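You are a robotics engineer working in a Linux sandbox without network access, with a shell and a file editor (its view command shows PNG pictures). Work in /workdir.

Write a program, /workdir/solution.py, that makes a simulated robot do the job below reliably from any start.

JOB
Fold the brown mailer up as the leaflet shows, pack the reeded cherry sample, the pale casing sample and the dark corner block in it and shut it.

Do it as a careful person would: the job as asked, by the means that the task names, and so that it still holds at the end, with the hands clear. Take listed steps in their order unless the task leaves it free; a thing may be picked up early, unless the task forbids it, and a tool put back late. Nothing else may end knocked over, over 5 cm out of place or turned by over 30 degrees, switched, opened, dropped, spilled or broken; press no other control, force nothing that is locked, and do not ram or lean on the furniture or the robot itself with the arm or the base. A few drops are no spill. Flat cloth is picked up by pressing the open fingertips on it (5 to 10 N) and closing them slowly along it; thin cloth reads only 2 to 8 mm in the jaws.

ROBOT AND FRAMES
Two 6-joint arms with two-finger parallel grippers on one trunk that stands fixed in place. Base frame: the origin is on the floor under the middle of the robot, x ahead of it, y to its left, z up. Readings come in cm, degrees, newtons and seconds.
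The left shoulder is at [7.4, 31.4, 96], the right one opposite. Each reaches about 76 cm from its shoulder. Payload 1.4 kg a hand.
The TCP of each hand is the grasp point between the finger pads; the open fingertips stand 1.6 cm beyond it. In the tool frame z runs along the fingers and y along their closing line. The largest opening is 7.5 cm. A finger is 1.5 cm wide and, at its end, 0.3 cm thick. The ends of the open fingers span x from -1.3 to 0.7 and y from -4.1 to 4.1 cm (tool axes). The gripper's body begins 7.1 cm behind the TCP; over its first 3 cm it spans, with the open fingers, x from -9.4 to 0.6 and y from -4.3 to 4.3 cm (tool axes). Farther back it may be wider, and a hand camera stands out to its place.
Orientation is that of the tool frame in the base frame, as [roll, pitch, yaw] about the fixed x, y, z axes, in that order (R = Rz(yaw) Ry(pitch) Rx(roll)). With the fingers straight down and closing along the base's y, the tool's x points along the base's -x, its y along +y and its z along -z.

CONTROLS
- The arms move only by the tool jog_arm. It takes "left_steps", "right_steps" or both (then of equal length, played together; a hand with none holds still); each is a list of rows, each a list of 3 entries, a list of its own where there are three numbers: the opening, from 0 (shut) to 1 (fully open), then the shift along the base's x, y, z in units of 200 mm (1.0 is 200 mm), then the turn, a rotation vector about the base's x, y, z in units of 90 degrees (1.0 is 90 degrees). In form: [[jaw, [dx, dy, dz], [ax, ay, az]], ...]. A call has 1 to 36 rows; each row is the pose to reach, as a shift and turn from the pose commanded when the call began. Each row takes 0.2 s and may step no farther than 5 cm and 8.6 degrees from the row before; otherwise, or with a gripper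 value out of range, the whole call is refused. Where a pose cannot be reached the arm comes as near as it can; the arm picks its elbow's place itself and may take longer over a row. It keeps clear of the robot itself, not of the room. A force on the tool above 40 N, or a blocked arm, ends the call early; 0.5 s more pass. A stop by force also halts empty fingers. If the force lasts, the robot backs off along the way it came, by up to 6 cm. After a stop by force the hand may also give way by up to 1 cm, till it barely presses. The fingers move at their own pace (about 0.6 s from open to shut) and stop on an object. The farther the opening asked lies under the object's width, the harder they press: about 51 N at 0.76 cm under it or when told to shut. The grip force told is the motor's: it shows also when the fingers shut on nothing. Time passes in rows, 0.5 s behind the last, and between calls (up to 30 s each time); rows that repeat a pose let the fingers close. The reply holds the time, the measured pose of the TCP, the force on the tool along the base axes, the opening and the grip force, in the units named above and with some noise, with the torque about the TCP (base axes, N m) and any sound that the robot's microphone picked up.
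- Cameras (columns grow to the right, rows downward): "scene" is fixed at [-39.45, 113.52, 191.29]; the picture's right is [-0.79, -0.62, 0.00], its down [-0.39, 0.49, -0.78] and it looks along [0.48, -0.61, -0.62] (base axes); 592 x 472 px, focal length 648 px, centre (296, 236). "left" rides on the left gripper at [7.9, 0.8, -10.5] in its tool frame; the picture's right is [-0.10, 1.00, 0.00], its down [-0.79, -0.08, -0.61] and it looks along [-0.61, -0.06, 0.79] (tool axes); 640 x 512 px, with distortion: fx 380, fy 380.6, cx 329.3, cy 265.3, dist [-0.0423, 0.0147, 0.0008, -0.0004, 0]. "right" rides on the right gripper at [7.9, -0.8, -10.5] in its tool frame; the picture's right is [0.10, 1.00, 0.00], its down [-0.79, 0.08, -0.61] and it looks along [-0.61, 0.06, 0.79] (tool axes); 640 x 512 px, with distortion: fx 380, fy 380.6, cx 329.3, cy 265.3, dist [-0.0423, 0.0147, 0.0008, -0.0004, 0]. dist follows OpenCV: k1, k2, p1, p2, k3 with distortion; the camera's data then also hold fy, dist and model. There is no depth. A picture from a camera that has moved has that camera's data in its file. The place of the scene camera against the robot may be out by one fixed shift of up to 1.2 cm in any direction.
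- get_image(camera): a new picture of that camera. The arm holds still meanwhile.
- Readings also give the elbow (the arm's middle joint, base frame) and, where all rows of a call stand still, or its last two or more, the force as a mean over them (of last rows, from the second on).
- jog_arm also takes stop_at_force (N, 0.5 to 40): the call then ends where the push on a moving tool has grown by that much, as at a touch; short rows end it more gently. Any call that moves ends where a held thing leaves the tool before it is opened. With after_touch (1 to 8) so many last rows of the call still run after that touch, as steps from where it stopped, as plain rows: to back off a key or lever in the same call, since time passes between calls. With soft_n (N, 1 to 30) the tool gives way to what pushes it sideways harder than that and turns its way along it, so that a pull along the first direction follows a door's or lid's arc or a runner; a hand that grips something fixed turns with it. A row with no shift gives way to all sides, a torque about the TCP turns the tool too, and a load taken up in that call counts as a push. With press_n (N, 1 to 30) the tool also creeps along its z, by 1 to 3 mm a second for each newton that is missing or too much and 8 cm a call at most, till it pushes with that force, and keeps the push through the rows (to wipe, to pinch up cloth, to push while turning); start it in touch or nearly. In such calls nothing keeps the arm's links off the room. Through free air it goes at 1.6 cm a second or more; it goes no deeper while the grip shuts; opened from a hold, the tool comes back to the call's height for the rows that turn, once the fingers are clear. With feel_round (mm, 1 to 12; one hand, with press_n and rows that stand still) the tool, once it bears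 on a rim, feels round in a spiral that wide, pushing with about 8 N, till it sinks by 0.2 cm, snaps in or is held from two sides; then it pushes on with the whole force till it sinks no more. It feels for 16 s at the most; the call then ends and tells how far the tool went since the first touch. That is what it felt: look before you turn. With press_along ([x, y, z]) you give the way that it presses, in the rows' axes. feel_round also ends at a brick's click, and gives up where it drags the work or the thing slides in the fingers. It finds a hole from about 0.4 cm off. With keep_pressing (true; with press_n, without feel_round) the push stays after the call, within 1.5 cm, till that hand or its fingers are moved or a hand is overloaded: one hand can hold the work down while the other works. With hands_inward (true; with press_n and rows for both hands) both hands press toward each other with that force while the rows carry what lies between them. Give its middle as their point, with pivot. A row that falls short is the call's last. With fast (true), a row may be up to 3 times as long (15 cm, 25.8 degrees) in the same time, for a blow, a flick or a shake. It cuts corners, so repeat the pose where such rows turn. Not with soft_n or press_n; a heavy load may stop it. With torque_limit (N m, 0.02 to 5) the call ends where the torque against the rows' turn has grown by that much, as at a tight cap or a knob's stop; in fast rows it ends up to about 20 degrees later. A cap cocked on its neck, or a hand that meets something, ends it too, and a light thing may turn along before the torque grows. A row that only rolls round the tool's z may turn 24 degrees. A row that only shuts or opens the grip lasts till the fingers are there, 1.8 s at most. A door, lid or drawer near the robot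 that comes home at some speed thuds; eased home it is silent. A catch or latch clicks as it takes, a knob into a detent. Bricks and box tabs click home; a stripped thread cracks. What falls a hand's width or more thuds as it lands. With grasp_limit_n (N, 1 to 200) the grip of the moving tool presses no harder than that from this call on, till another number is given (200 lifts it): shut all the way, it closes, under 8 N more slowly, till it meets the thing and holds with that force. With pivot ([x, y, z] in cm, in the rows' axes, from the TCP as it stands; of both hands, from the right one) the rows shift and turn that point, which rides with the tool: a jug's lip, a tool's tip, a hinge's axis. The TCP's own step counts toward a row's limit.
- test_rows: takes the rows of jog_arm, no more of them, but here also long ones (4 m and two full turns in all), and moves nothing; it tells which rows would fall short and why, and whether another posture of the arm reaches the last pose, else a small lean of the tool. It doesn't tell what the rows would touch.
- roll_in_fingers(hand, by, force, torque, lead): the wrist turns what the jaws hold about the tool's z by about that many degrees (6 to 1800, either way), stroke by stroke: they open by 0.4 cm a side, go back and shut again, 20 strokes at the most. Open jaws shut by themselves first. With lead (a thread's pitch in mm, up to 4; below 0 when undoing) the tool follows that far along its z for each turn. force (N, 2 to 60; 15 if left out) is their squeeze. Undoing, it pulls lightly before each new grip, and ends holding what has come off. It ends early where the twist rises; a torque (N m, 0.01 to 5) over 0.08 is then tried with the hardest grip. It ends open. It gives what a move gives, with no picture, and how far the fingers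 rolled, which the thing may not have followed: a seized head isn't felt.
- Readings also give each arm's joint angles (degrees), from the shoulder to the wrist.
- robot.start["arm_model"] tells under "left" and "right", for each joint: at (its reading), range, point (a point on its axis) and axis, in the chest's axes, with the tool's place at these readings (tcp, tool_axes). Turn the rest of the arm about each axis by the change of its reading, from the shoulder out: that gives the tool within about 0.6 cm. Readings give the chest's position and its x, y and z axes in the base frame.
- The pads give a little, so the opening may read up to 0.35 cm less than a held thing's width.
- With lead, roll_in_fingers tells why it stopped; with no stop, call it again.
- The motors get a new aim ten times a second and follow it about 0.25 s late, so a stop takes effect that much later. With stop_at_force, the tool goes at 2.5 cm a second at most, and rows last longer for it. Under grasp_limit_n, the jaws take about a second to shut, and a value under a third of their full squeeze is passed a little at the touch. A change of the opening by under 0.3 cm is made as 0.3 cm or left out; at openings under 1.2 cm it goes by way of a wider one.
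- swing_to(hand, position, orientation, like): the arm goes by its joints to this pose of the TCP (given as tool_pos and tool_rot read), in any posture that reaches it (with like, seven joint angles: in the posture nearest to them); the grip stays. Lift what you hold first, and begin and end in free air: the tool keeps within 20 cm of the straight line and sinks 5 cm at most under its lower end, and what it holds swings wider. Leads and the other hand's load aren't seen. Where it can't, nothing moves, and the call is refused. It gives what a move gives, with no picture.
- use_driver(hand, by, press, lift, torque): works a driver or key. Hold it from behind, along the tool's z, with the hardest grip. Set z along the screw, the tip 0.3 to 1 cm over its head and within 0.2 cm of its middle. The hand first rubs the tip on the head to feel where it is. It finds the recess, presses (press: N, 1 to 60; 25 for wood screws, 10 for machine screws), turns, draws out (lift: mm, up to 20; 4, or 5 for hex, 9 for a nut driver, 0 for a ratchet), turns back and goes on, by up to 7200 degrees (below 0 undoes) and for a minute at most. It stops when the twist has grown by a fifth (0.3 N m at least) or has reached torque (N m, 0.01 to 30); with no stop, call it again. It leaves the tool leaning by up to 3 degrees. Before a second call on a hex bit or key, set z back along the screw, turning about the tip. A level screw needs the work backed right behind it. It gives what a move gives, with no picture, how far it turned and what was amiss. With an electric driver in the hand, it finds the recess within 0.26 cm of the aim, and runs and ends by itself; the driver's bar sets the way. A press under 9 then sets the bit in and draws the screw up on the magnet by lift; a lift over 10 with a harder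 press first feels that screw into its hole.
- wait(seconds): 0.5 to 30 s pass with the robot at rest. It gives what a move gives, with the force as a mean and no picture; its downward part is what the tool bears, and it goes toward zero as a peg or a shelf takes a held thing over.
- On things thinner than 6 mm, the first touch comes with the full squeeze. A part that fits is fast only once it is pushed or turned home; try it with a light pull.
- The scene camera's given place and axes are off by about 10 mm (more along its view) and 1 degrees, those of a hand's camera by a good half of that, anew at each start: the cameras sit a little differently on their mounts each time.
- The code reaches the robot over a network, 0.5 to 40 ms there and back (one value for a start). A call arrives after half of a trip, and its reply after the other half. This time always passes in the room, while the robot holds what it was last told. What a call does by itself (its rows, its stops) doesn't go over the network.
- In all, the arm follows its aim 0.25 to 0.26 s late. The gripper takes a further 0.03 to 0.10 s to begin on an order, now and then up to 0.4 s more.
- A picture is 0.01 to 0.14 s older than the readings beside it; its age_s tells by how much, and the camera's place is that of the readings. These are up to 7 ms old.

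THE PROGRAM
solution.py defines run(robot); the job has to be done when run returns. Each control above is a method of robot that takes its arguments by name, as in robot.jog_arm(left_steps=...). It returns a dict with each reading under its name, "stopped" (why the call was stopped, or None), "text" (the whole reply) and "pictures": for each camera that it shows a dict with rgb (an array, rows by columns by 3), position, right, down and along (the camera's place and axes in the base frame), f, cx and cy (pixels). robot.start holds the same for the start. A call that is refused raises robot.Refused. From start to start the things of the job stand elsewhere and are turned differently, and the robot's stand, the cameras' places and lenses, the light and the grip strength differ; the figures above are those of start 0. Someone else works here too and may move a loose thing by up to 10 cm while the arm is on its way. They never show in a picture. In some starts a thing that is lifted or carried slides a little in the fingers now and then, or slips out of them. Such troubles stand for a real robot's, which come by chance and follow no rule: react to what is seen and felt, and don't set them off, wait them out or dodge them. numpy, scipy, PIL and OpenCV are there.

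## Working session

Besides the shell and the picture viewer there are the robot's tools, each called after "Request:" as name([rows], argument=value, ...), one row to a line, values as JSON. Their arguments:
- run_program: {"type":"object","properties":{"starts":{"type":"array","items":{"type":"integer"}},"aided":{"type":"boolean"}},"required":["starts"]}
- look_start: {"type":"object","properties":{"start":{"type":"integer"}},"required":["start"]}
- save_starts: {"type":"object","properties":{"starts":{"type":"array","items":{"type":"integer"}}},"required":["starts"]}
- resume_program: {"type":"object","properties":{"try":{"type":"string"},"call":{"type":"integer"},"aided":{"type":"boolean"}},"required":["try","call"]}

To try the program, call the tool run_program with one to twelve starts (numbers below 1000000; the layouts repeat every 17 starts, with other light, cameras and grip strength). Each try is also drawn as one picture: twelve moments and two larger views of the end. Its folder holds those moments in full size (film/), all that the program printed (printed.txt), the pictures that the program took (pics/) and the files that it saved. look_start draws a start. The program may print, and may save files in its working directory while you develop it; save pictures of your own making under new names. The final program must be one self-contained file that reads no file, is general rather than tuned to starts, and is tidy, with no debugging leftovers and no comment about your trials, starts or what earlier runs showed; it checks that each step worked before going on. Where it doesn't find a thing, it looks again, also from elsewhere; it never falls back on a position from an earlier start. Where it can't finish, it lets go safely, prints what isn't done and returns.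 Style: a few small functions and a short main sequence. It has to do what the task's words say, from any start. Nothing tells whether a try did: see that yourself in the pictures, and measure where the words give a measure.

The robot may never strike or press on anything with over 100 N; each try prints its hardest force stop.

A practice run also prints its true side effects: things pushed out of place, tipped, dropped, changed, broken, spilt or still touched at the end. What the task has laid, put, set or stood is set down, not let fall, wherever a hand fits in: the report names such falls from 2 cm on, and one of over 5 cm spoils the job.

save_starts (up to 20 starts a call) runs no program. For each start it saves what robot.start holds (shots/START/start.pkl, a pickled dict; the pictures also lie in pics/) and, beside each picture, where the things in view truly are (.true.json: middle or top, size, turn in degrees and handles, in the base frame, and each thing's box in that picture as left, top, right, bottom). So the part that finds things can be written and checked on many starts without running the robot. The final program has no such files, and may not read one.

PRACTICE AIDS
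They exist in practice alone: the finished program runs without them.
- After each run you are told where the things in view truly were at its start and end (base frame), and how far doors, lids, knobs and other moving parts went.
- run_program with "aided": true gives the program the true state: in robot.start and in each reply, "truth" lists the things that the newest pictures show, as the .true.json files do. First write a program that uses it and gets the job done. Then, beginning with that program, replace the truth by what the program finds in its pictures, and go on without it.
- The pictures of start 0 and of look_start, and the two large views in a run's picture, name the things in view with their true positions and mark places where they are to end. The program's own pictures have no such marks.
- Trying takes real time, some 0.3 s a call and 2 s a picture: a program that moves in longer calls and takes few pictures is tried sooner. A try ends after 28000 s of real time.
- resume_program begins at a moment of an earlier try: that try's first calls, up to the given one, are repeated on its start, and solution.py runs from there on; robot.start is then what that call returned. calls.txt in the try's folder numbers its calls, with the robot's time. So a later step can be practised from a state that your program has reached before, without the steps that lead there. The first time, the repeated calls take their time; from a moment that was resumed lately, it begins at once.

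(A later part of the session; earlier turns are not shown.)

```bash
cd /workdir; cat dev/lib.py dev/c2.py dev/steps.py
```

```text
import numpy as np, cv2, pickle, json
from scipy.spatial.transform import Rotation as Ro
np.set_printoptions(precision=2,suppress=True,linewidth=200)
A=np.array
def unit(v): v=np.asarray(v,float); return v/np.linalg.norm(v)
def rot(axis,deg): return Ro.from_rotvec(unit(axis)*np.radians(deg)).as_matrix()
def pose(p=(0,0,0),R=np.eye(3)):
    T=np.eye(4);T[:3,:3]=R;T[:3,3]=p;return T
inv=np.linalg.inv
def app(T,p): return np.asarray(p,float)@T[:3,:3].T+T[:3,3]
def rvec(R): return np.degrees(Ro.from_matrix(R).as_rotvec())
def axes(z,x=None,y=None):
    z=unit(z)
    if x is not None:
        y=unit(np.cross(z,x))
    else:
        y=A(y,float);y=unit(y-z*(y@z))
    return np.column_stack([np.cross(y,z),y,z])
DOWN=axes([0,0,-1],y=[0,1,0])
def blend(a,b,s):
    return pose(a[:3,3]+(b[:3,3]-a[:3,3])*s,Ro.from_rotvec(np.radians(rvec(b[:3,:3]@a[:3,:3].T))*s).as_matrix()@a[:3,:3])
# kinematics (base frame) at q=[0,0,90,0,90,0]
Q0=A([0,0,90,0,90,0.])
LO=A([-148,-88,2,-88,2,-118.]);HI=A([173,118,175,88,178,118.])
def chain(h):
    s=1 if h=='left' else -1
    P=A([[6,30*s,91.91],[8,30*s,96],[8,30*s,122.4],[32.5,30*s,128.4],[39.9,30*s,132.35],[43.43,30*s,128.4]])
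    X=A([[0,0,-s],[0,1,0],[0,1,0],[0,1,0],[0,0,s],[-s,0,0]],float)
    return P,X,pose([56.53,30*s,124.0],A([[0,0,1],[0,1,0],[-1,0,0.]]))
def rodr(a,t):
    K=A([[0,-a[2],a[1]],[a[2],0,-a[0]],[-a[1],a[0],0]]);return np.eye(3)+np.sin(t)*K+(1-np.cos(t))*K@K
def fk(h,q,full=False):
    P,X,T0=chain(h);T=np.eye(4);Ps=[];Xs=[];Ts=[]
    for p,a,v in zip(P,X,np.radians(q-Q0)):
        Ps.append(app(T,p));Xs.append(T[:3,:3]@a);r=rodr(a,v);T=T@pose(p-r@p,r);Ts.append(T)
    return (T@T0,A(Ps),A(Xs),Ts) if full else T@T0
def ik(h,T,q=None,it=60):
    s=1 if h=='left' else -1
    if q is None:
        az=np.degrees(np.arctan2(T[1,3]-30*s,T[0,3]-6));q=A([-s*az,40,90,45,90,0.])
    q=A(q,float)
    for i in range(it):
        C,P,X,_=fk(h,q,True);e=np.r_[T[:3,3]-C[:3,3],20*np.radians(rvec(T[:3,:3]@C[:3,:3].T))]
        if np.abs(e).max()<.01: break
        J=np.vstack([np.cross(X,C[:3,3]-P).T,20*X.T]);d=np.degrees(J.T@np.linalg.solve(J@J.T+.5*np.eye(6),e))
        q=np.clip(q+d*min(1,25/np.abs(d).max()),LO,HI)
    return q,np.linalg.norm(e)
H=('left','right')
class Bot:
    def __init__(s,robot):
        s.r=robot;s.meas={};s.cmd={};s.jaw={};s.st={};s.log=[];s.n=0;s.truth={}
        s.take(robot.start)
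        for h in H:
            if h in s.meas: s.cmd[h]=s.meas[h].copy();s.jaw[h]=min(1,s.st[h+'_opening']/7.5)
    def take(s,r):
        s.last=r
        for k,v in r.items():
            if k not in('pictures','truth','text'): s.st[k]=v
        for h in H:
            if h+'_tool_pos' in r: s.meas[h]=pose(r[h+'_tool_pos'],Ro.from_euler('xyz',r[h+'_tool_rot'],degrees=True).as_matrix())
        for t in r.get('truth',[]): s.truth[t['name'].replace('brown mailer ','')]=t
        s.log.append(dict(n=s.n,st=dict(s.st),meas=dict(s.meas),cmd=dict(s.cmd),truth=r.get('truth')));s.n+=1
        return r
    def save(s): pickle.dump(s.log,open('log.pkl','wb'))
    def q(s,h): return np.delete(A(s.st[h+'_joint angles']),2)
    def look(s,c):
        r=s.take(s.r.get_image(camera=c));return r['pictures'][c]
    def play(s,paths,**kw):
        n=max(len(p) for p in paths.values())
        paths={h:list(p)+[p[-1]]*(n-len(p)) for h,p in paths.items()}
        for i in range(0,n,36):
            a={}
            for h,p in paths.items():
                c=s.cmd[h]
                a[h+'_steps']=[[float(j),((T[:3,3]-c[:3,3])/20).tolist(),(rvec(T[:3,:3]@c[:3,:3].T)/90).tolist()] for T,j in p[i:i+36]]
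                s.cmd[h],s.jaw[h]=p[i:i+36][-1]
            r=s.take(s.r.jog_arm(**a,**kw))
            if r['stopped']:
                print('STOP',s.n-1,r['stopped'])
                for h in paths: s.cmd[h]=s.meas[h].copy()
                return r
        return r
    def rows(s,h,Ts,jaw=None,step=3,turn=8,hold=0):
        out=[];a=s.cmd[h];j=s.jaw[h] if jaw is None else jaw
        for b in Ts:
            n=int(max(1,np.ceil(np.linalg.norm(b[:3,3]-a[:3,3])/step),np.ceil(np.linalg.norm(rvec(b[:3,:3]@a[:3,:3].T))/turn)))
            out+=[(blend(a,b,(k+1)/n),j) for k in range(n)];a=b
        return out+[out[-1]]*hold
    def go(s,h,*Ts,jaw=None,step=3,turn=8,hold=0,**kw):
        return s.play({h:s.rows(h,Ts,jaw,step,turn,hold)},**kw)
    def both(s,L,R,jl=None,jr=None,step=3,turn=8,hold=0,**kw):
        return s.play({'left':s.rows('left',L,jl,step,turn,hold),'right':s.rows('right',R,jr,step,turn,hold)},**kw)
    def grip(s,h,j,**kw): return s.play({h:[(s.cmd[h],j)]*2},**kw)
    def show(s,h,tag=''):
        d=s.meas[h][:3,3]-s.cmd[h][:3,3]
        print(f'#{s.n-1}',tag,h,'pos',s.meas[h][:3,3],'err',d,rvec(s.meas[h][:3,:3]@s.cmd[h][:3,:3].T),'F',s.st[h+'_force'],'open',s.st[h+'_opening'])
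    def box(s):
        t=s.truth['brown mailer'];return pose([*t['centre'][:2],74],rot([0,0,1],t['yaw']))
    def angles(s): return {k:t['now'] for k,t in s.truth.items() if 'now' in t and abs(t['now'])>.5}
def cam_pose(c): return pose(c['position'],np.column_stack([c['right'],c['down'],c['along']]))
def project(c,P,T=None):
    T=cam_pose(c) if T is None else T
    p=app(inv(T),P);x=p[...,0]/p[...,2];y=p[...,1]/p[...,2]
    k1,k2,p1,p2,k3=c.get('dist',[0]*5);r=x*x+y*y;g=1+r*(k1+r*(k2+r*k3))
    return np.stack([c['f']*(x*g+2*p1*x*y+p2*(r+2*x*x))+c['cx'],c.get('fy',c['f'])*(y*g+p1*(r+2*y*y)+2*p2*x*y)+c['cy']],-1)
def load(path):
    c=json.load(open(path+'.json'));c['rgb']=cv2.imread(path+'.png')[:,:,::-1].copy();return c
CAM={'left':pose([7.93,.79,-10.43],axes([-.609,-.061,.791],y=[-.79,-.08,-.61])),'right':pose([7.9,-.79,-10.58],axes([-.609,.059,.791],y=[-.79,.08,-.61]))}
from lib import *
from collections import namedtuple
import re
TIP=pose([0,0,1.6]);W=A([.2,.75,.45,.35,.35,.35]);KP=A([80,80,80,10,10,10.])
Way=namedtuple('Way','T point push jaw')
SIGN={'left':1,'right':-1};OTHER={'left':'right','right':'left'}
LOW=A([-140,-80,25,-84,6,-114.]);HIGH=A([165,112,168,84,174,114.])
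class Trouble(Exception): pass
def tool(tilt=0,lean=0,spin=0,yaw=0):
    """right-hand sense: top tilted outward, leaned toward the robot, camera spun from the robot's side toward the middle"""
    return rot([0,1,0],tilt)@rot([0,0,1],yaw)@rot([1,0,0],lean)@rot([0,0,1],-spin)@axes([0,0,-1],x=[0,-1,0])
def pad(jaw,x=0): return A([x,-3.75*jaw,0])
class Side:
    def __init__(s,h,box):
        s.h=h;k=round((np.degrees(np.arctan2(box[1,0],box[0,0]))+90)/90);R=box[:3,:3]@rot([0,0,1],-90*k)
        s.m=np.diag([1,-SIGN[h],1,1.]);s.M=pose(box[:3,3],R@np.diag([-SIGN[h],1,1]))
    def __call__(s,p,R,push=(0,0,0),jaw=0,point=(0,0,0)):
        return Way(s.M@pose(p,R)@s.m,s.m[:3,:3]@point,s.M[:3,:3]@push,jaw)
    def of(s,T,point=(0,0,0)): return app(inv(s.M)@T@s.m,point)
class Arm:
    def __init__(s,h,cal):
        s.h=h;s.cal=cal;s.bias=np.zeros(6);s.way=np.zeros(6);s.q=None;s.push=np.zeros(3);s.point=np.zeros(3)
    def tip(s,q=None): return pose(s.cal[12:])@fk(s.h,(s.q if q is None else q)+s.cal[:6])@TIP
    def solve(s,T,q=None,point=(0,0,0)):
        if q is None: q=A([-SIGN[s.h]*np.degrees(np.arctan2(T[1,3]-30*SIGN[s.h],T[0,3]-6)),40,90,45,90,0])
        for i in range(40):
            C,P,X,_=fk(s.h,q+s.cal[:6],True);C=pose(s.cal[12:])@C@TIP@pose(point)
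            e=np.r_[T[:3,3]-C[:3,3],5*np.radians(rvec(T[:3,:3]@C[:3,:3].T))]
            J=np.vstack([np.cross(X,C[:3,3]-s.cal[12:]-P).T,5*X.T]);free=np.ones(6)
            for k in range(3):
                F=J*free;d=np.degrees(np.linalg.solve(F.T@F+.3*np.eye(6),F.T@e));stuck=(q<=LOW)&(d<0)|(q>=HIGH)&(d>0)
                if not stuck.any(): break
                free[stuck]=0
            q=np.clip(q+d*min(1,15/max(1e-9,np.abs(d).max())),LOW,HIGH)
            if np.abs(d).max()<.02: break
        return q,np.linalg.norm(e)
    def row(s,q,d):
        s.way=np.where(np.abs(d)>.04,np.sign(d),s.way);T,P,X,_=fk(s.h,q,True)
        give=np.degrees(np.cross(X,app(T@TIP,s.point)-P)@s.push/100/KP)
        return fk(s.h,np.clip(q+s.bias+s.way*W+give,LO,HI)),s.jaw
    def plan(s,ways,step,turn):
        rows=[];qp=s.q
        for w in ways:
            a=s.tip(s.goal)@pose(w.point);f,j=s.push,s.jaw;s.point=w.point
            n=int(max(1,np.ceil(np.linalg.norm(w.T[:3,3]-a[:3,3])/step),np.ceil(np.linalg.norm(rvec(w.T[:3,:3]@a[:3,:3].T))/turn),np.ceil(np.linalg.norm(w.push-f)/3)))
            for t in np.arange(1,n+1)/n:
                q,e=s.solve(blend(a,w.T,t),s.goal,w.point)
                if e>.15 and t==1: print('  near',s.h,round(e,2),q.round())
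                if e>1.5: raise Trouble(f'{s.h} out of reach {q} {w.T[:3,3]}')
                s.push=f+(w.push-f)*t;s.jaw=j+(w.jaw-j)*t;rows.append(s.row(q,q-qp));s.goal=qp=q
        return rows
    def miss(s): return s.tip()[:3,3]-s.tip(s.goal)[:3,3]
class Ctl:
    def __init__(s,robot,start=None,resume=None):
        s.r=robot;s.truth={};s.st={};s.n=0;s.log=[]
        if resume:
            s.arm,s.n,s.st,s.keep=pickle.load(open('/workdir/runs/'+resume+'.pkl','rb'));s.n-=1;s.take(robot.start);return
        cal=pickle.load(open('/workdir/dev/cal.pkl','rb'));s.keep={}
        s.arm={h:Arm(h,cal.get((start,h),np.zeros(15))) for h in H};s.take(robot.start);s.n=0
        for h,a in s.arm.items(): a.sent=a.meas;a.goal=a.q.copy();a.jaw=min(1,s.st[h+'_opening']/7.5)
    def check(s,name):
        s.look('scene');pickle.dump((s.arm,s.n,s.st,s.keep),open(name+'.pkl','wb'));print('CHECK',name,s.n,s.angles(),s.where())
    def take(s,r):
        s.n+=1;s.last=r
        for k,v in r.items():
            if k not in('pictures','truth','text'): s.st[k]=v
        for h,a in s.arm.items():
            if h+'_tool_pos' in r:
                a.meas=pose(r[h+'_tool_pos'],Ro.from_euler('xyz',r[h+'_tool_rot'],degrees=True).as_matrix())
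                a.q=ik(h,a.meas,np.delete(A(r[h+'_joint angles']),2))[0]
        s.fresh={t['name'].replace('brown mailer ',''):t for t in r.get('truth',[])};s.truth.update(s.fresh)
        s.log.append(dict(n=s.n,q={h:a.q for h,a in s.arm.items()},truth=r.get('truth'),st=dict(s.st),cmd={h:(getattr(a,'sent',None),a.way.copy(),a.push.copy()) for h,a in s.arm.items() if h+'_tool_pos' in r}))
        return r
    def save(s): pickle.dump(s.log,open('log.pkl','wb'))
    def look(s,c): return s.take(s.r.get_image(camera=c))['pictures'][c]
    def wait(s,t): s.take(s.r.wait(seconds=t))
    def send(s,rows,**kw):
        n=max(map(len,rows.values()));rows={h:r+[r[-1]]*(n-len(r)) for h,r in rows.items()}
        out={h:[] for h in rows};prev={h:s.arm[h].sent for h in rows}
        for i in range(n):
            m=max(int(np.ceil(max(1e-3,np.linalg.norm(r[i][0][:3,3]-prev[h][:3,3])/4.8,np.linalg.norm(rvec(r[i][0][:3,:3]@prev[h][:3,:3].T))/8.3))) for h,r in rows.items())
            for h,r in rows.items(): out[h]+=[(blend(prev[h],r[i][0],(k+1)/m),r[i][1]) for k in range(m)];prev[h]=r[i][0]
        while out[h]:
            a={}
            for h,p in out.items():
                c=s.arm[h].sent;p=p[:36];s.arm[h].sent=p[-1][0]
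                a[h+'_steps']=[[float(np.clip(j,0,1)),((T[:3,3]-c[:3,3])/20).tolist(),(rvec(T[:3,:3]@c[:3,:3].T)/90).tolist()] for T,j in p]
            r=s.take(s.r.jog_arm(**a,**kw));bad=r['stopped'] or [(k,r[k]) for k in r if 'out of reach' in k or 'short' in k]
            if bad and 'held thing left' in str(bad):
                k=int(re.search(r'row (\d+)',bad).group(1));print('  left tool',s.n,k)
                for h in out: s.arm[h].sent=s.arm[h].meas
                return s.send({h:p[k-1:] for h,p in out.items()},**kw)
            if bad: raise Trouble(f'call {s.n}: {bad}')
            out={h:p[36:] for h,p in out.items()}
    def see(s,S,tag,cams=('right','left','scene')):
        x={}
        for c in cams: s.look(c);x.update(s.fresh)
        s.fresh=x;s.show(S,tag)
    def move(s,paths,step=2.5,turn=7,tol=None,tries=4,**kw):
        s.send({h:s.arm[h].plan(w,step,turn) for h,w in paths.items()},**kw)
        if tol: s.settle(list(paths),tol,tries)
    def go(s,h,*ways,**kw): s.move({h:ways},**kw)
    def settle(s,hs,tol,tries=4):
        for i in range(tries):
            rows={}
            for h in hs:
                a=s.arm[h];e=a.goal-a.q
                if np.linalg.norm(a.miss())>tol:
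                    e=np.where(np.abs(e)>A([.04,.04,.06,.1,.12,.3]),e,0);d=e*np.where(np.sign(e)==a.way,.6,.1);rows[h]=[]
                    for k in range(2): a.bias=np.clip(a.bias+d/2,-8,8);rows[h].append(a.row(a.goal,e))
            if not rows: return
            s.send(rows)
    def box(s):
        t=s.truth['brown mailer'];return pose([*t['centre'][:2],74],rot([0,0,1],t['yaw']))
    def now(s,k): return s.truth[k]['now']
    def bw(s):
        if 'back wall' in s.fresh: return s.now('back wall')
        for k in('left back ear','right back ear'):
            if k in s.fresh: a=A(s.fresh[k]['axis']);return 90-np.degrees(np.arctan(a[0]/a[2]))
    def where(s): t=s.truth['brown mailer'];return f"box{t['centre']} y{t['yaw']:.0f} t{t['tilt']}"+('' if 'brown mailer' in s.fresh else ' STALE')
    def angles(s): return ' '.join(f"{''.join(w[0] for w in k.split())}={t['now']:.0f}" for k,t in sorted(s.fresh.items()) if 'now' in t and abs(t['now'])>1.5)
    def show(s,S,tag=''):
        a=s.arm[S.h];R=S.M[:3,:3].T;np.set_printoptions(precision=1)
        print(f'#{s.n}',tag,S.h[0],np.round(S.of(a.tip()@pose(a.point)),1),'e',np.round(R@a.miss(),1),'F',np.round(R@s.st[S.h+'_force']).astype(int),s.angles(),s.where())
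def yaw_of(T): return np.degrees(np.arctan2(T[1,0],T[0,0]))
def wrap(a): return (a+180)%360-180
from c2 import *
cosd=lambda a:np.cos(np.radians(a));sind=lambda a:np.sin(np.radians(a))
def reaching(h,p,least=0):
    d=A(p[:2])-[6,30*SIGN[h]];lean=np.clip((np.linalg.norm(d)-42)*2,least,38);u=A([*unit(d),0])
    return axes(u*sind(lean)-A([0,0,cosd(lean)]),x=-u)
def poke(h,p,z,push=(0,0,0),R=None): return Way(pose([p[0],p[1],74+z],reaching(h,p) if R is None else R),np.zeros(3),A(push,float),0)
PAIRS=[([18,0],[-18,0]),([0,-9.5],[0,25]),([12.5,-8.8],[-11,18.5]),([-12.5,-8.8],[11,18.5])]
def drag(b,goal,N=5):
    for i in range(8):
        box=b.box();turn=wrap(yaw_of(goal)-yaw_of(box))
        if abs(turn)<4 and np.linalg.norm(box[:2,3]-goal[:2,3])<1.5: return
        turn=np.clip(turn*1.25,-50,50);c=app(box,[0,3,0]);shift=app(goal,[0,3,0])-c
        at=lambda p,t:c+shift*t+rot([0,0,1],turn*t)@(app(box,[*p,0])-c)
        pair=max((q for p in PAIRS for q in (p,p[::-1])),key=lambda p:unit(at(p[0],.5)-at(p[1],.5))[1])
        spot=lambda h,t:at(pair[H.index(h)],t)
        b.move({h:[poke(h,spot(h,0),6),poke(h,spot(h,0),1.2)] for h in H})
        b.move({h:[poke(h,spot(h,0),.1,[0,0,-N])] for h in H},step=.4)
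        ts=np.linspace(0,1,12)[1:]
        b.move({h:[poke(h,spot(h,t),.1,.5*N*unit(spot(h,t)-spot(h,t-.01))-[0,0,N]) for t in ts] for h in H},step=1.5)
        b.move({h:[poke(h,spot(h,1),.1,[0,0,-N]),poke(h,spot(h,1),1),poke(h,spot(h,1),6)] for h in H})
def hold(b,S,out,away,tilt,N=15):
    R=tool(tilt);b.arm[S.h].bias*=0
    b.go(S.h,S([out+4*sind(tilt),away,8],R),S([out,away,1.2],R))
    b.go(S.h,S([out,away,.1],R,[0,0,-2]),S([out,away,.1],R,[0,0,-N]),step=.4)
def unhold(b,S,out,away,tilt):
    R=tool(tilt);b.go(S.h,S([out,away,.3],R),S([out+3,away,5],R),S([out+12,away,14],R))
def under(b,S,edge,away,length,part,f=7,jaw=.9,H=3.2,tilt=29):
    w=3.75*jaw+.12;h=S.h;a=b.arm[h]
    back=lambda z:np.sqrt(length**2-z*z)-length
    P=lambda x,z,tilt=0,lean=-5,yaw=7,f=0,fz=0:S([edge+x,away+w,z],tool(tilt,lean,90,yaw),[-f,0,fz],jaw,A([.54,w,0]))
    for i in range(5):
        a.bias*=0
        b.go(h,P(2.5,6),P(1,1))
        b.go(h,P(1,-.4,fz=-.5),step=.3);z=S.of(a.tip()@pose(a.point))[2]
        b.go(h,P(0,z-.25,f=4,fz=-.5),P(0,z-.25,f=8,fz=-.5),P(0,z-.25,f=8,fz=-.5),step=.2)
        b.go(h,P(0,z-.25,f=f,fz=-.5),P(0,.7,f=f),step=.15)
        b.go(h,P(back(1.5),1.5,f=f),P(back(H*.7),H*.7,12,12,f=f),P(back(H),H,tilt,21,5,f=f),P(back(H),H,tilt,21,-8,f=f*.4),step=.3,turn=4)
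        if (b.truth['brown mailer']['tilt'] if part=='base' else b.now(part))>3 or hasattr(b,'dry'): 
            print('under',i);p=A([.54,-w,-2.2]);c=S.of(a.tip(a.goal),p)+[0,0,.5]
            b.go(h,S(c,tool(tilt,21,90,-13),jaw=jaw,point=p),S(c+[0,0,.5],tool(22,33,90,-10),jaw=jaw,point=p),turn=5)
            b.go(h,S([edge-2.5,away,2.6],tool(55),jaw=.7,point=pad(.7)),step=.5,turn=5);return
        b.go(h,P(1,6,10,10))
    raise Trouble('not under')
def U(a): return A([cosd(a),0,sind(a)])
def N(a): return A([-sind(a),0,cosd(a)])
K=.3
def torque(a): return K*(.4*a+6)
def back_wall(b):
    box=b.box();S,O=Side('right',box),Side('left',box);pivot=A([-5.65,-4,.15]);h=S.h
    b.go(h,S([18,0,14],tool(7,0,90),jaw=.9));hold(b,O,8.5,0,55,14);b.look(h)
    under(b,S,11.95,-2,17.6,'base');b.show(S,'fork')
    b.go(h,*[S(pivot+17.6*U(a)+[0,4-a/6,0],tool(54,a-10),jaw=.7,point=pad(.7)+[0,0,-2.4]) for a in(18,26,34)])
    b.go(h,*[S(pivot+10.3*U(33),tool(56,24),jaw=j,point=pad(j)) for j in(.7,.5,.4,.3,.2,.1,.04,0,0,0)],step=1);b.show(S,'pinch')
    b.go(O.h,O([8.5,0,.3],tool(55)),O([12,0,3.5],tool(55)),O([32,0,10],tool(30)),O([42,0,25],tool(10)))
    W=lambda base,y,down=0,jaw=0,r=10.3:S(pivot+r*U(base)+[box[1,3]+5.65-y,0,0],tool(90-base,24),[0,0,-down],jaw)
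    b.go(h,W(33,-22),*[W(t,-22,3) for t in range(40,141,5)],W(142,-22,3));b.show(S,'flip')
    b.wait(9);b.look('scene');b.show(S,'held')
    b.go(h,*[W(t,-22,2) for t in range(130,79,-10)],W(80,-20),W(80,4),tol=.2);b.show(S,'back')
    b.go(h,W(80,4,jaw=.3),W(80,4,jaw=.7),W(80,4,jaw=.7,r=22),S([22,-4,26],tool(10,10),jaw=.7));b.look('scene');b.show(S,'free')
    b.keep['flat']=pose([box[0,3],4-5.65,74],box[:3,:3])
STATION=pose([43,0,74],rot([0,0,1],-90))
def front_wall(b):
    box=b.keep['flat'];S=Side('left',box);h=S.h;pivot=A([5.65,-5,.15]);b.arm[h].bias*=0
    W=lambda base,wall,r=3.2,jaw=0,down=0:S(pivot+11.3*U(180-base)+r*U(180-base-wall),tool(base+wall-90,24),[0,0,-down],jaw)
    b.go(h,W(80,0,13,.8),W(80,0,3.2,.8),tol=.2)
    b.go(h,*[W(80,0,jaw=j) for j in(.6,.4,.2,.1,0,0,0)]);b.show(S,'pinch');print(b.st[h+'_opening'])
    b.go(h,W(70,0),W(60,0),*[W(60*(1-t),90*t) for t in(.2,.4,.6,.8,1)],W(0,90,down=2),turn=4,step=1.5);b.show(S,'down')
    w=W(0,90,down=1)
    b.go(h,*[w._replace(T=blend(box,STATION,t)@inv(box)@w.T) for t in np.linspace(0,1,10)[1:]],turn=5)
    S=Side(h,STATION);b.go(h,S([5,-5.65,3.35],tool(24,0,-90),[0,0,-4]));b.look('scene');b.show(S,'turned')
def ears(b,h,back=78):
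    S=Side(h,STATION);arm=b.arm[h];arm.bias*=0
    def at(end,a,r=3.6,z=3.1,lean=None,f=0):
        wall=back if end>0 else 90
        if lean is None: lean=np.interp(a,[0,45,85],[10,25,45]) if end>0 else 25-max(0,a)*10/145
        return S([9.5+r*cosd(a)+.5*sind(a),end*(5.65+z/np.tan(np.radians(wall))-r*sind(a)+.6*cosd(a)),z],tool(45,lean),[-f*sind(a),-f*end*cosd(a),0])
    b.go(h,at(1,0,14,12,15),at(1,-20,7,4,10),at(1,-28),tol=.3)
    for end in(1,-1):
        for ts in((0,15,30,45,60,75),(90,105,120),(135,150)):
            b.go(h,*[at(end,t,f=min(2,t/30)) for t in ts],step=1,tol=.3)
        b.wait(7);b.see(S,'held',(OTHER[h],'scene'));arm.bias*=0
        b.go(h,at(end,120),at(end,90),at(end,70),at(end,60,8,9))
        if end>0: b.go(h,at(-1,-20,6,10),at(-1,-32),tol=.3)
    b.see(S,'ears')
def holder(O,wall=90,roll=0,down=0,jaw=0,x=5):
    w=O([x,-5.65-3.2*cosd(wall),.15+3.2*sind(wall)],rot([1,0,0],90-wall)@tool(24,0,-90),[0,0,-down],jaw)
    edge=O.M@pose([9.8,0,0]);return w._replace(T=edge@pose(R=rot([0,1,0],roll))@inv(edge)@w.T)
def rolled(O,w,by):
    edge=O.M@pose([9.8,0,0]);return w._replace(T=edge@pose(R=rot([0,1,0],by))@inv(edge)@w.T,push=w.push*0)
def raise_side(b,h,grip,L=30):
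    S,O=Side(h,STATION),Side(OTHER[h],STATION);b.arm[h].bias*=0
    def B(x,z,tilt,gap): return S([x,.5,z],tool(tilt,L),jaw=gap/7.5,point=-pad(gap/7.5))
    b.move({O.h:[rolled(O,grip,8)],h:[S([27,.5,10],tool(45,25)),S([27,.5,1.2],tool(55,25))]},tol=.3)
    b.go(h,S([20,.5,1.2],tool(55,25)),step=1)
    arc=lambda a:S(A([9.83,.5,.15])+10.3*U(a),tool(55,25))
    b.move({O.h:[rolled(O,grip,8),rolled(O,grip,4),grip],h:[arc(a) for a in(10,20,30,40,50)]},step=1)
    b.go(h,B(16.3,8.3,58,2.5),B(14.5,8,55,4.7),B(12,8.8,55,4.7),B(10,9.2,55,4.7),step=1,tol=.25);b.see(S,'up',(O.h,'scene'))
def roll(b,h,L=30):
    S,O=Side(h,STATION),Side(OTHER[h],STATION)
    def see(t): c='CLICK' if 'click' in b.last['text'] else '';b.see(S,f"{t} {b.st[h+'_opening']} {c}",(O.h,'scene'))
    def B(x,z,tilt,gap,fx=0,fz=0): return S([x,.3,z],tool(tilt,L),[-fx,0,-fz],jaw=gap/7.5,point=-pad(gap/7.5)+[.3,0,0])
    top=lambda a:B(9.83-2.8*sind(a)+.2*cosd(a),6.44+2.8*cosd(a)+.2*sind(a),50,4.8,4*cosd(a),4*sind(a))
    for ts in((15,30,45),(60,75),(90,100)): b.go(h,*map(top,ts),step=.6,tol=.25);see(ts[-1])
    b.wait(5)
    def inner(a,r,tilt):
        x=9.13-r*cosd(a)-.15*sind(a);return B(x,6.44-r*sind(a)+.15*cosd(a),tilt,(10-x)/cosd(tilt),0,4)
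    for ps in(((10,2.1,35),(25,2.2,20)),((45,2.5,10),),((60,3,3),(72,3.8,0)),((82,4.3,0),),((90,4.6,0),)):
        b.go(h,*[inner(*p) for p in ps],step=.4,turn=4,tol=.25);see(ps[-1][0])
def clamped(S,y=.6,z=.6,jaw=0,down=0,tilt=0): return S([9.5,y,z],tool(tilt,40),[0,0,-down],jaw,A([.54,0,0]))
def clamp(b,h):
    S,O=Side(h,STATION),Side(OTHER[h],STATION);b.arm[h].bias*=0
    b.move({O.h:[holder(O,91,0,4)],h:[S([16,-1,12],tool(15,35),jaw=.6),S([10,.9,9],tool(0,40),jaw=.6)]})
    b.go(h,clamped(S,.9,2.2,.6),tol=.15);b.see(S,'over',(h,'scene'))
    b.go(h,clamped(S,.9,2.2,.25),clamped(S,.9,2.2,.12),*[clamped(S,.9,2.2,0)]*5,grasp_limit_n=10);b.see(S,f"light {b.st[h+'_opening']}",(h,'scene'))
    for y,z,f in((.8,1.6,6),(.7,1.1,10),(.6,.7,14),(.6,.7,18)):
        b.go(h,clamped(S,y,z,0,f),step=.2);b.see(S,f,('scene',))
```

View /workdir/tmp/leaf.png

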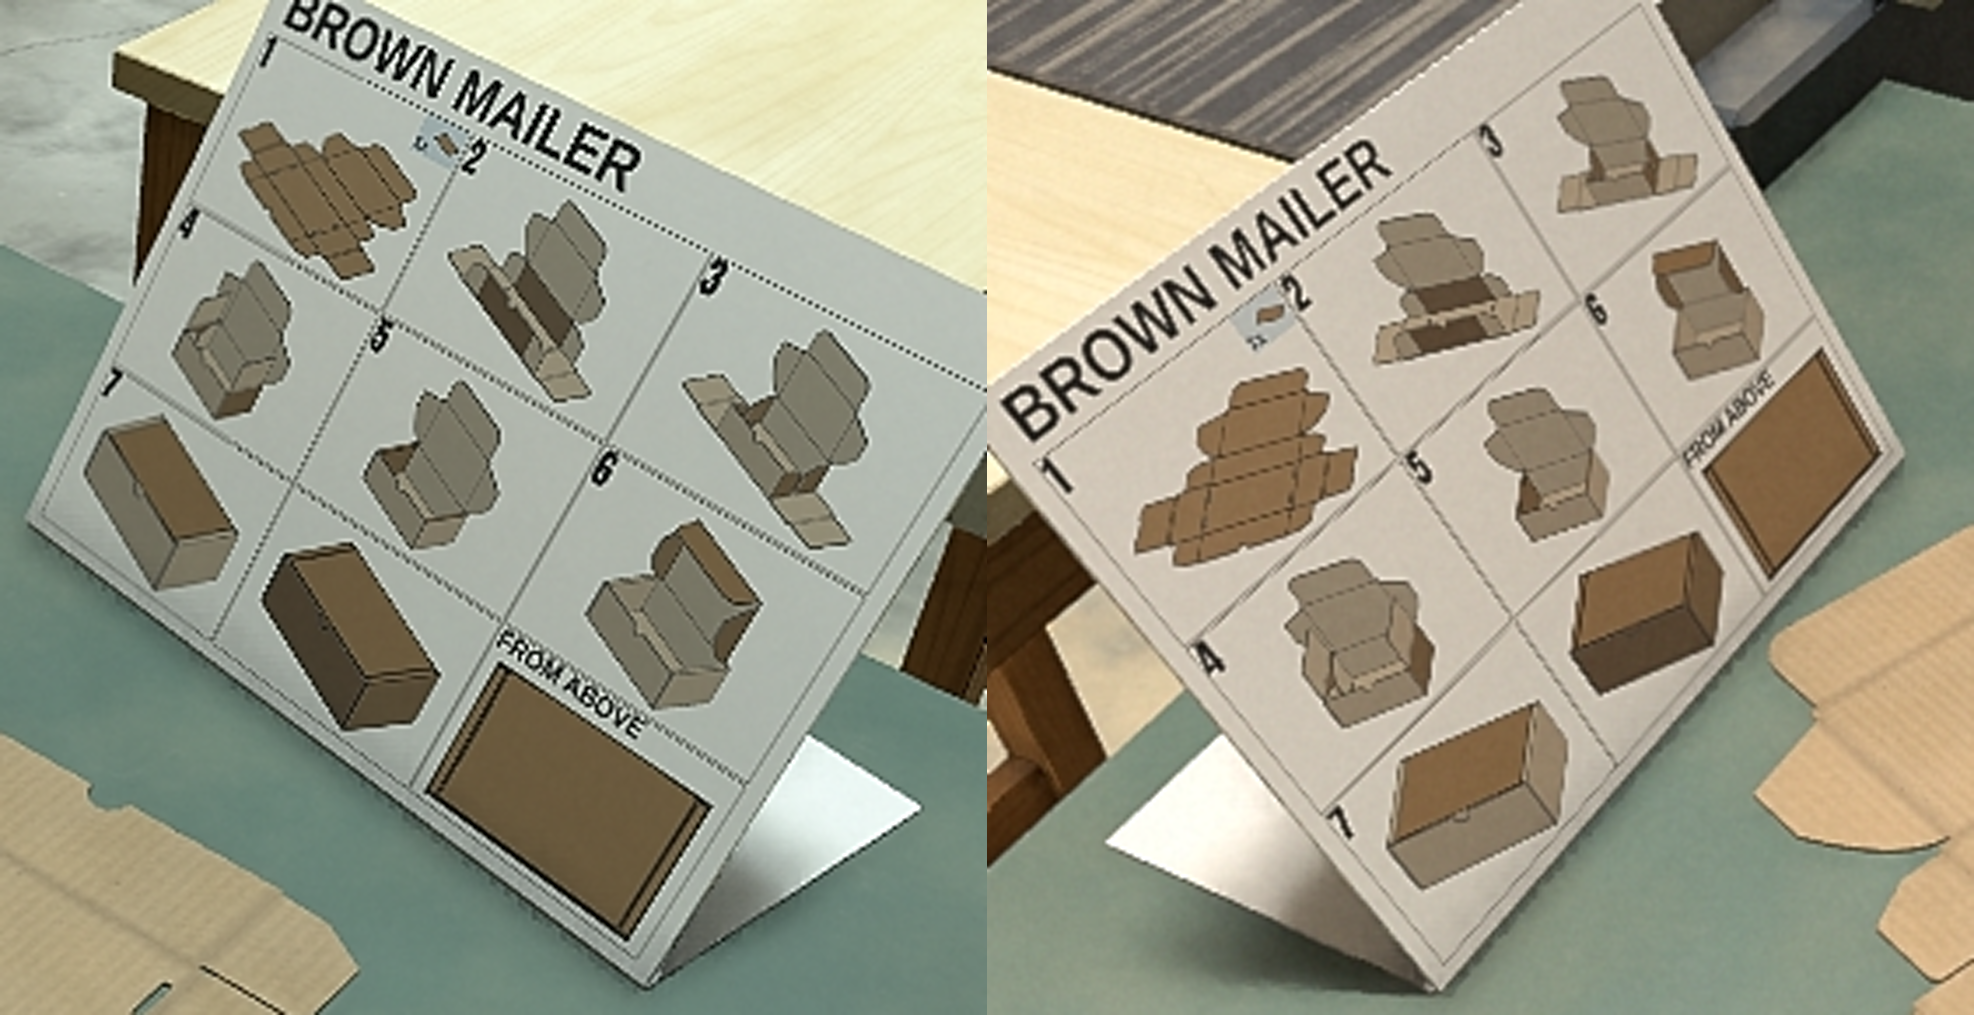

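```bash
cd /workdir; ls runs/051_start16 runs/051_start16/pics | head -80; cat runs/051_start16/printed.txt; cat dev/mont.py; cat shots/16/pics/000_scene.true.json | head -c 6000
```

```text
runs/051_start16:
calls.txt
film
film.png
locked.pkl
log.pkl
pics
printed.txt
solution.py

runs/051_start16/pics:
262_scene.json
262_scene.png
263_right.json
263_right.png
267_right.json
267_right.png
268_scene.json
268_scene.png
270_right.json
270_right.png
271_scene.json
271_scene.png
273_right.json
273_right.png
274_scene.json
274_scene.png
276_right.json
276_right.png
277_scene.json
277_scene.png
279_right.json
279_right.png
280_scene.json
280_scene.png
282_right.json
282_right.png
283_scene.json
283_scene.png
285_right.json
285_right.png
286_scene.json
286_scene.png
288_right.json
288_right.png
289_scene.json
289_scene.png
291_right.json
291_right.png
292_scene.json
292_scene.png
293_scene.json
293_scene.png
296_right.json
296_right.png
297_scene.json
297_scene.png
#224 lean 1.63  l [ 9.5 -3.1  7.9] e [-0.1 -0.1 -0.1] F [-1 -1 -1] bw=91 lbe=90 lfe=90 liw=125 low=90 lwt=45 rbe=90 rfe=90 box[44.0, 0.3, 74.5] y-92 t1
#227 gap 1.22  l [ 9.5 -3.   8. ] e [ 0.1 -0.  -0. ] F [ 0  0 -1] bw=91 lbe=90 lfe=90 liw=124 low=90 lwt=51 rbe=91 rfe=90 box[44.1, 0.3, 74.5] y-92 t1
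#230 0 1.16  l [ 9.2 -3.   7.2] e [-0.3  0.1  0.3] F [ 0 -2  3] bw=91 lbe=90 lfe=90 liw=122 low=90 lwt=54 rbe=91 rfe=90 box[44.2, 0.0, 74.3] y-93 t1
#233 5 1.16  l [ 9.3 -3.   7.1] e [-0.3  0.1  0.5] F [ 1 -4 10] bw=91 lbe=90 lfe=90 liw=121 low=90 lwt=56 rbe=91 rfe=90 box[44.2, -0.1, 74.3] y-93 t1
#236 12 1.12  l [ 9.2 -3.1  6.8] e [-0.4 -0.1  0.3] F [-2 -4 15] bw=91 lbe=90 lfe=90 liw=118 low=90 lwt=60 rbe=91 rfe=90 box[44.1, -0.1, 74.3] y-93 t1
#239 20 1.12  l [ 9.3 -3.4  6.3] e [-0.3 -0.5 -0.3] F [-2 -2 21] bw=91 lbe=90 lfe=90 liw=109 low=90 lwt=69 rbe=91 rfe=90 box[44.1, -0.1, 74.2] y-93 t1
#242 27 1.16  l [ 9.2 -3.6  6.2] e [-0.3 -0.7 -0.5] F [-1 -1 22] bw=91 lbe=90 lfe=90 liw=109 low=90 lwt=69 rbe=91 rfe=90 box[44.1, -0.1, 74.2] y-93 t1
#245 wait 1.12  l [ 9.2 -3.6  6.2] e [-0.3 -0.7 -0.5] F [-1 -1 23] bw=91 lbe=90 lfe=90 liw=109 low=90 lwt=70 rbe=91 rfe=90 box[44.1, 0.0, 74.2] y-93 t1
#248 shut 0.85  l [ 9.3 -3.6  6.2] e [-0.2 -0.8 -0.6] F [-1 -1 22] bw=91 lbe=90 lfe=90 liw=110 low=90 lwt=70 rbe=91 rfe=90 box[44.2, 0.0, 74.2] y-92 t0
CHECK locked 249 bw=91 lbe=90 lfe=90 liw=110 low=90 lwt=70 rbe=91 rfe=90 box[44.2, 0.0, 74.2] y-92 t0
#253 open 2.96  l [ 9.3 -2.7  8.1] e [-0.2  0.4  0.2] F [ 0 -1 -2] bw=91 lbe=90 lfe=89 liw=106 low=89 lwt=54 rbe=90 rfe=90 box[43.8, 0.3, 74.3] y-91 t1
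import sys,cv2,numpy as np,glob,os
# usage: mont.py run cols scale names...
rn=sys.argv[1].split(':');run=sorted(glob.glob('/workdir/runs/%03d_%s'%(int(rn[0]),'start'+rn[1] if len(rn)>1 else '*')))[0];cols=int(sys.argv[2]);sc=float(sys.argv[3])
fs=[]
for a in sys.argv[4:]:
    if a=='all': fs+=sorted(glob.glob(run+'/pics/*.png'))[3:]
    elif a.startswith('f'): fs+=sorted(glob.glob(run+'/film/%02d_*.png'%int(a[1:])))
    elif '-' in a:
        lo,hi=map(int,a.split('-'));fs+=[f for f in sorted(glob.glob(run+'/pics/*.png')) if lo<=int(os.path.basename(f).split('_')[0])<=hi]
    elif a.isdigit(): fs+=sorted(glob.glob(run+'/pics/%03d_*.png'%int(a)))
    else: fs+=sorted(glob.glob(run+'/'+a))
T=[]
for f in fs:
    im=cv2.imread(f);k=min(640/im.shape[1],512/im.shape[0],1);im=cv2.resize(im,None,fx=k,fy=k,interpolation=cv2.INTER_AREA) if k<1 else im
    c=np.zeros((512,640,3),np.uint8);c[:im.shape[0],:im.shape[1]]=im
    c=cv2.resize(c,None,fx=sc,fy=sc,interpolation=cv2.INTER_AREA if sc<1 else cv2.INTER_CUBIC)
    cv2.putText(c,os.path.basename(f)[:-4],(4,16),0,.55,(0,255,255),2);T.append(c)
while len(T)%cols: T.append(T[0]*0)
cv2.imwrite('/workdir/tmp/m.png',np.vstack([np.hstack(T[i:i+cols]) for i in range(0,len(T),cols)]))
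print(len(fs))
{"time_s": 0.0, "things": [{"name": "brown mailer", "centre": [41.6, -4.5, 74.1], "size": [19.6, 11.3, 0.3], "yaw": -86.0, "tilt": 0, "foot_top_z": [74.0, 74.3], "box": [225, 213, 308, 281]}, {"name": "reeded cherry sample", "centre": [33.2, 26.8, 74.9], "size": [4.4, 7.5, 1.8], "yaw": 104.0, "tilt": 0, "foot_top_z": [74.0, 75.8], "box": [179, 161, 215, 183]}, {"name": "brown mailer inside", "top": [42.0, -4.5, 74.3], "size": [15.2, 8.6], "yaw": -86.0}, {"name": "pale casing sample", "centre": [57.8, 17.8, 74.9], "size": [4.4, 7.5, 1.8], "yaw": -105.0, "tilt": 0, "foot_top_z": [74.0, 75.8], "box": [289, 169, 321, 182]}, {"name": "dark corner block", "centre": [48.6, -40.5, 74.9], "size": [4.6, 4.6, 1.8], "yaw": -137.0, "tilt": 0, "foot_top_z": [74.0, 75.8], "box": [342, 345, 378, 378]}, {"name": "brown mailer right front ear", "centre": [33.8, -17.1, 74.1], "handles": [[34.4, -19.0, 74.1]], "moves": "turns", "axis": [-1.0, -0.08, 0.0], "pivot": [33.4, -14.6, 74.1], "now": -0.0, "shut_open": [90.0, 0.0], "box": [225, 280, 261, 303]}, {"name": "brown mailer right outer wall", "centre": [42.5, -17.5, 74.1], "moves": "turns", "axis": [-1.0, -0.08, 0.0], "pivot": [42.3, -14.3, 74.1], "now": -0.0, "shut_open": [90.0, 0.0], "box": [255, 267, 321, 303]}, {"name": "brown mailer right wall top", "centre": [42.8, -20.9, 74.1], "moves": "turns", "axis": [-1.0, -0.08, 0.0], "pivot": [42.8, -20.6, 74.1], "now": 0.0, "shut_open": [90.0, 0.0], "box": [267, 287, 320, 303]}, {"name": "brown mailer right inner wall", "centre": [43.1, -24.4, 74.1], "handles": [[43.2, -26.7, 74.1]], "moves": "turns", "axis": [-1.0, -0.08, 0.0], "pivot": [42.8, -21.3, 74.1], "now": 0.0, "shut_open": [90.0, 0.0], "box": [268, 289, 332, 326]}, {"name": "brown mailer front wall", "centre": [32.8,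 -5.2, 74.1], "moves": "turns", "axis": [-0.08, 1.0, 0.0], "pivot": [35.9, -4.9, 74.1], "now": 0.0, "shut_open": [90.0, 0.0], "box": [198, 225, 254, 288]}, {"name": "brown mailer right back ear", "centre": [51.1, -15.8, 74.1], "handles": [[50.9, -17.8, 74.1]], "moves": "turns", "axis": [-1.0, -0.08, 0.0], "pivot": [51.1, -13.3, 74.1], "now": 0.0, "shut_open": [90.0, 0.0], "box": [309, 259, 339, 282]}, {"name": "brown mailer left front ear", "centre": [32.0, 6.8, 74.1], "handles": [[32.3, 8.8, 74.1]], "moves": "turns", "axis": [1.0, 0.08, 0.0], "pivot": [32.0, 4.3, 74.1], "now": -0.0, "shut_open": [90.0, 0.0], "box": [196, 213, 224, 231]}, {"name": "brown mailer left inner wall", "centre": [40.1, 15.4, 74.1], "handles": [[39.9, 17.7, 74.1]], "moves": "turns", "axis": [1.0, 0.08, 0.0], "pivot": [40.3, 12.3, 74.1], "now": 0.0, "shut_open": [90.0, 0.0], "box": [211, 186, 253, 207]}, {"name": "brown mailer left wall top", "centre": [40.3, 11.9, 74.1], "moves": "turns", "axis": [1.0, 0.08, 0.0], "pivot": [40.3, 11.6, 74.1], "now": 0.0, "shut_open": [90.0, 0.0], "box": [218, 199, 253, 208]}, {"name": "brown mailer left outer wall", "centre": [40.6, 8.5, 74.1], "moves": "turns", "axis": [1.0, 0.08, 0.0], "pivot": [40.8, 5.3, 74.1], "now": -0.0, "shut_open": [90.0, 0.0], "box": [217, 201, 274, 224]}, {"name": "brown mailer back wall", "centre": [50.4, -3.8, 74.1], "moves": "turns", "axis": [0.08, -1.0, 0.0], "pivot": [47.2, -4.1, 74.1], "now": -0.0, "shut_open": [90.0, 0.0], "box": [275, 208, 336, 266]}]}
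```

```bash
cd /workdir; python dev/mont.py 51 3 0.9 263 270 279 285 291 292
```

```text
6
```

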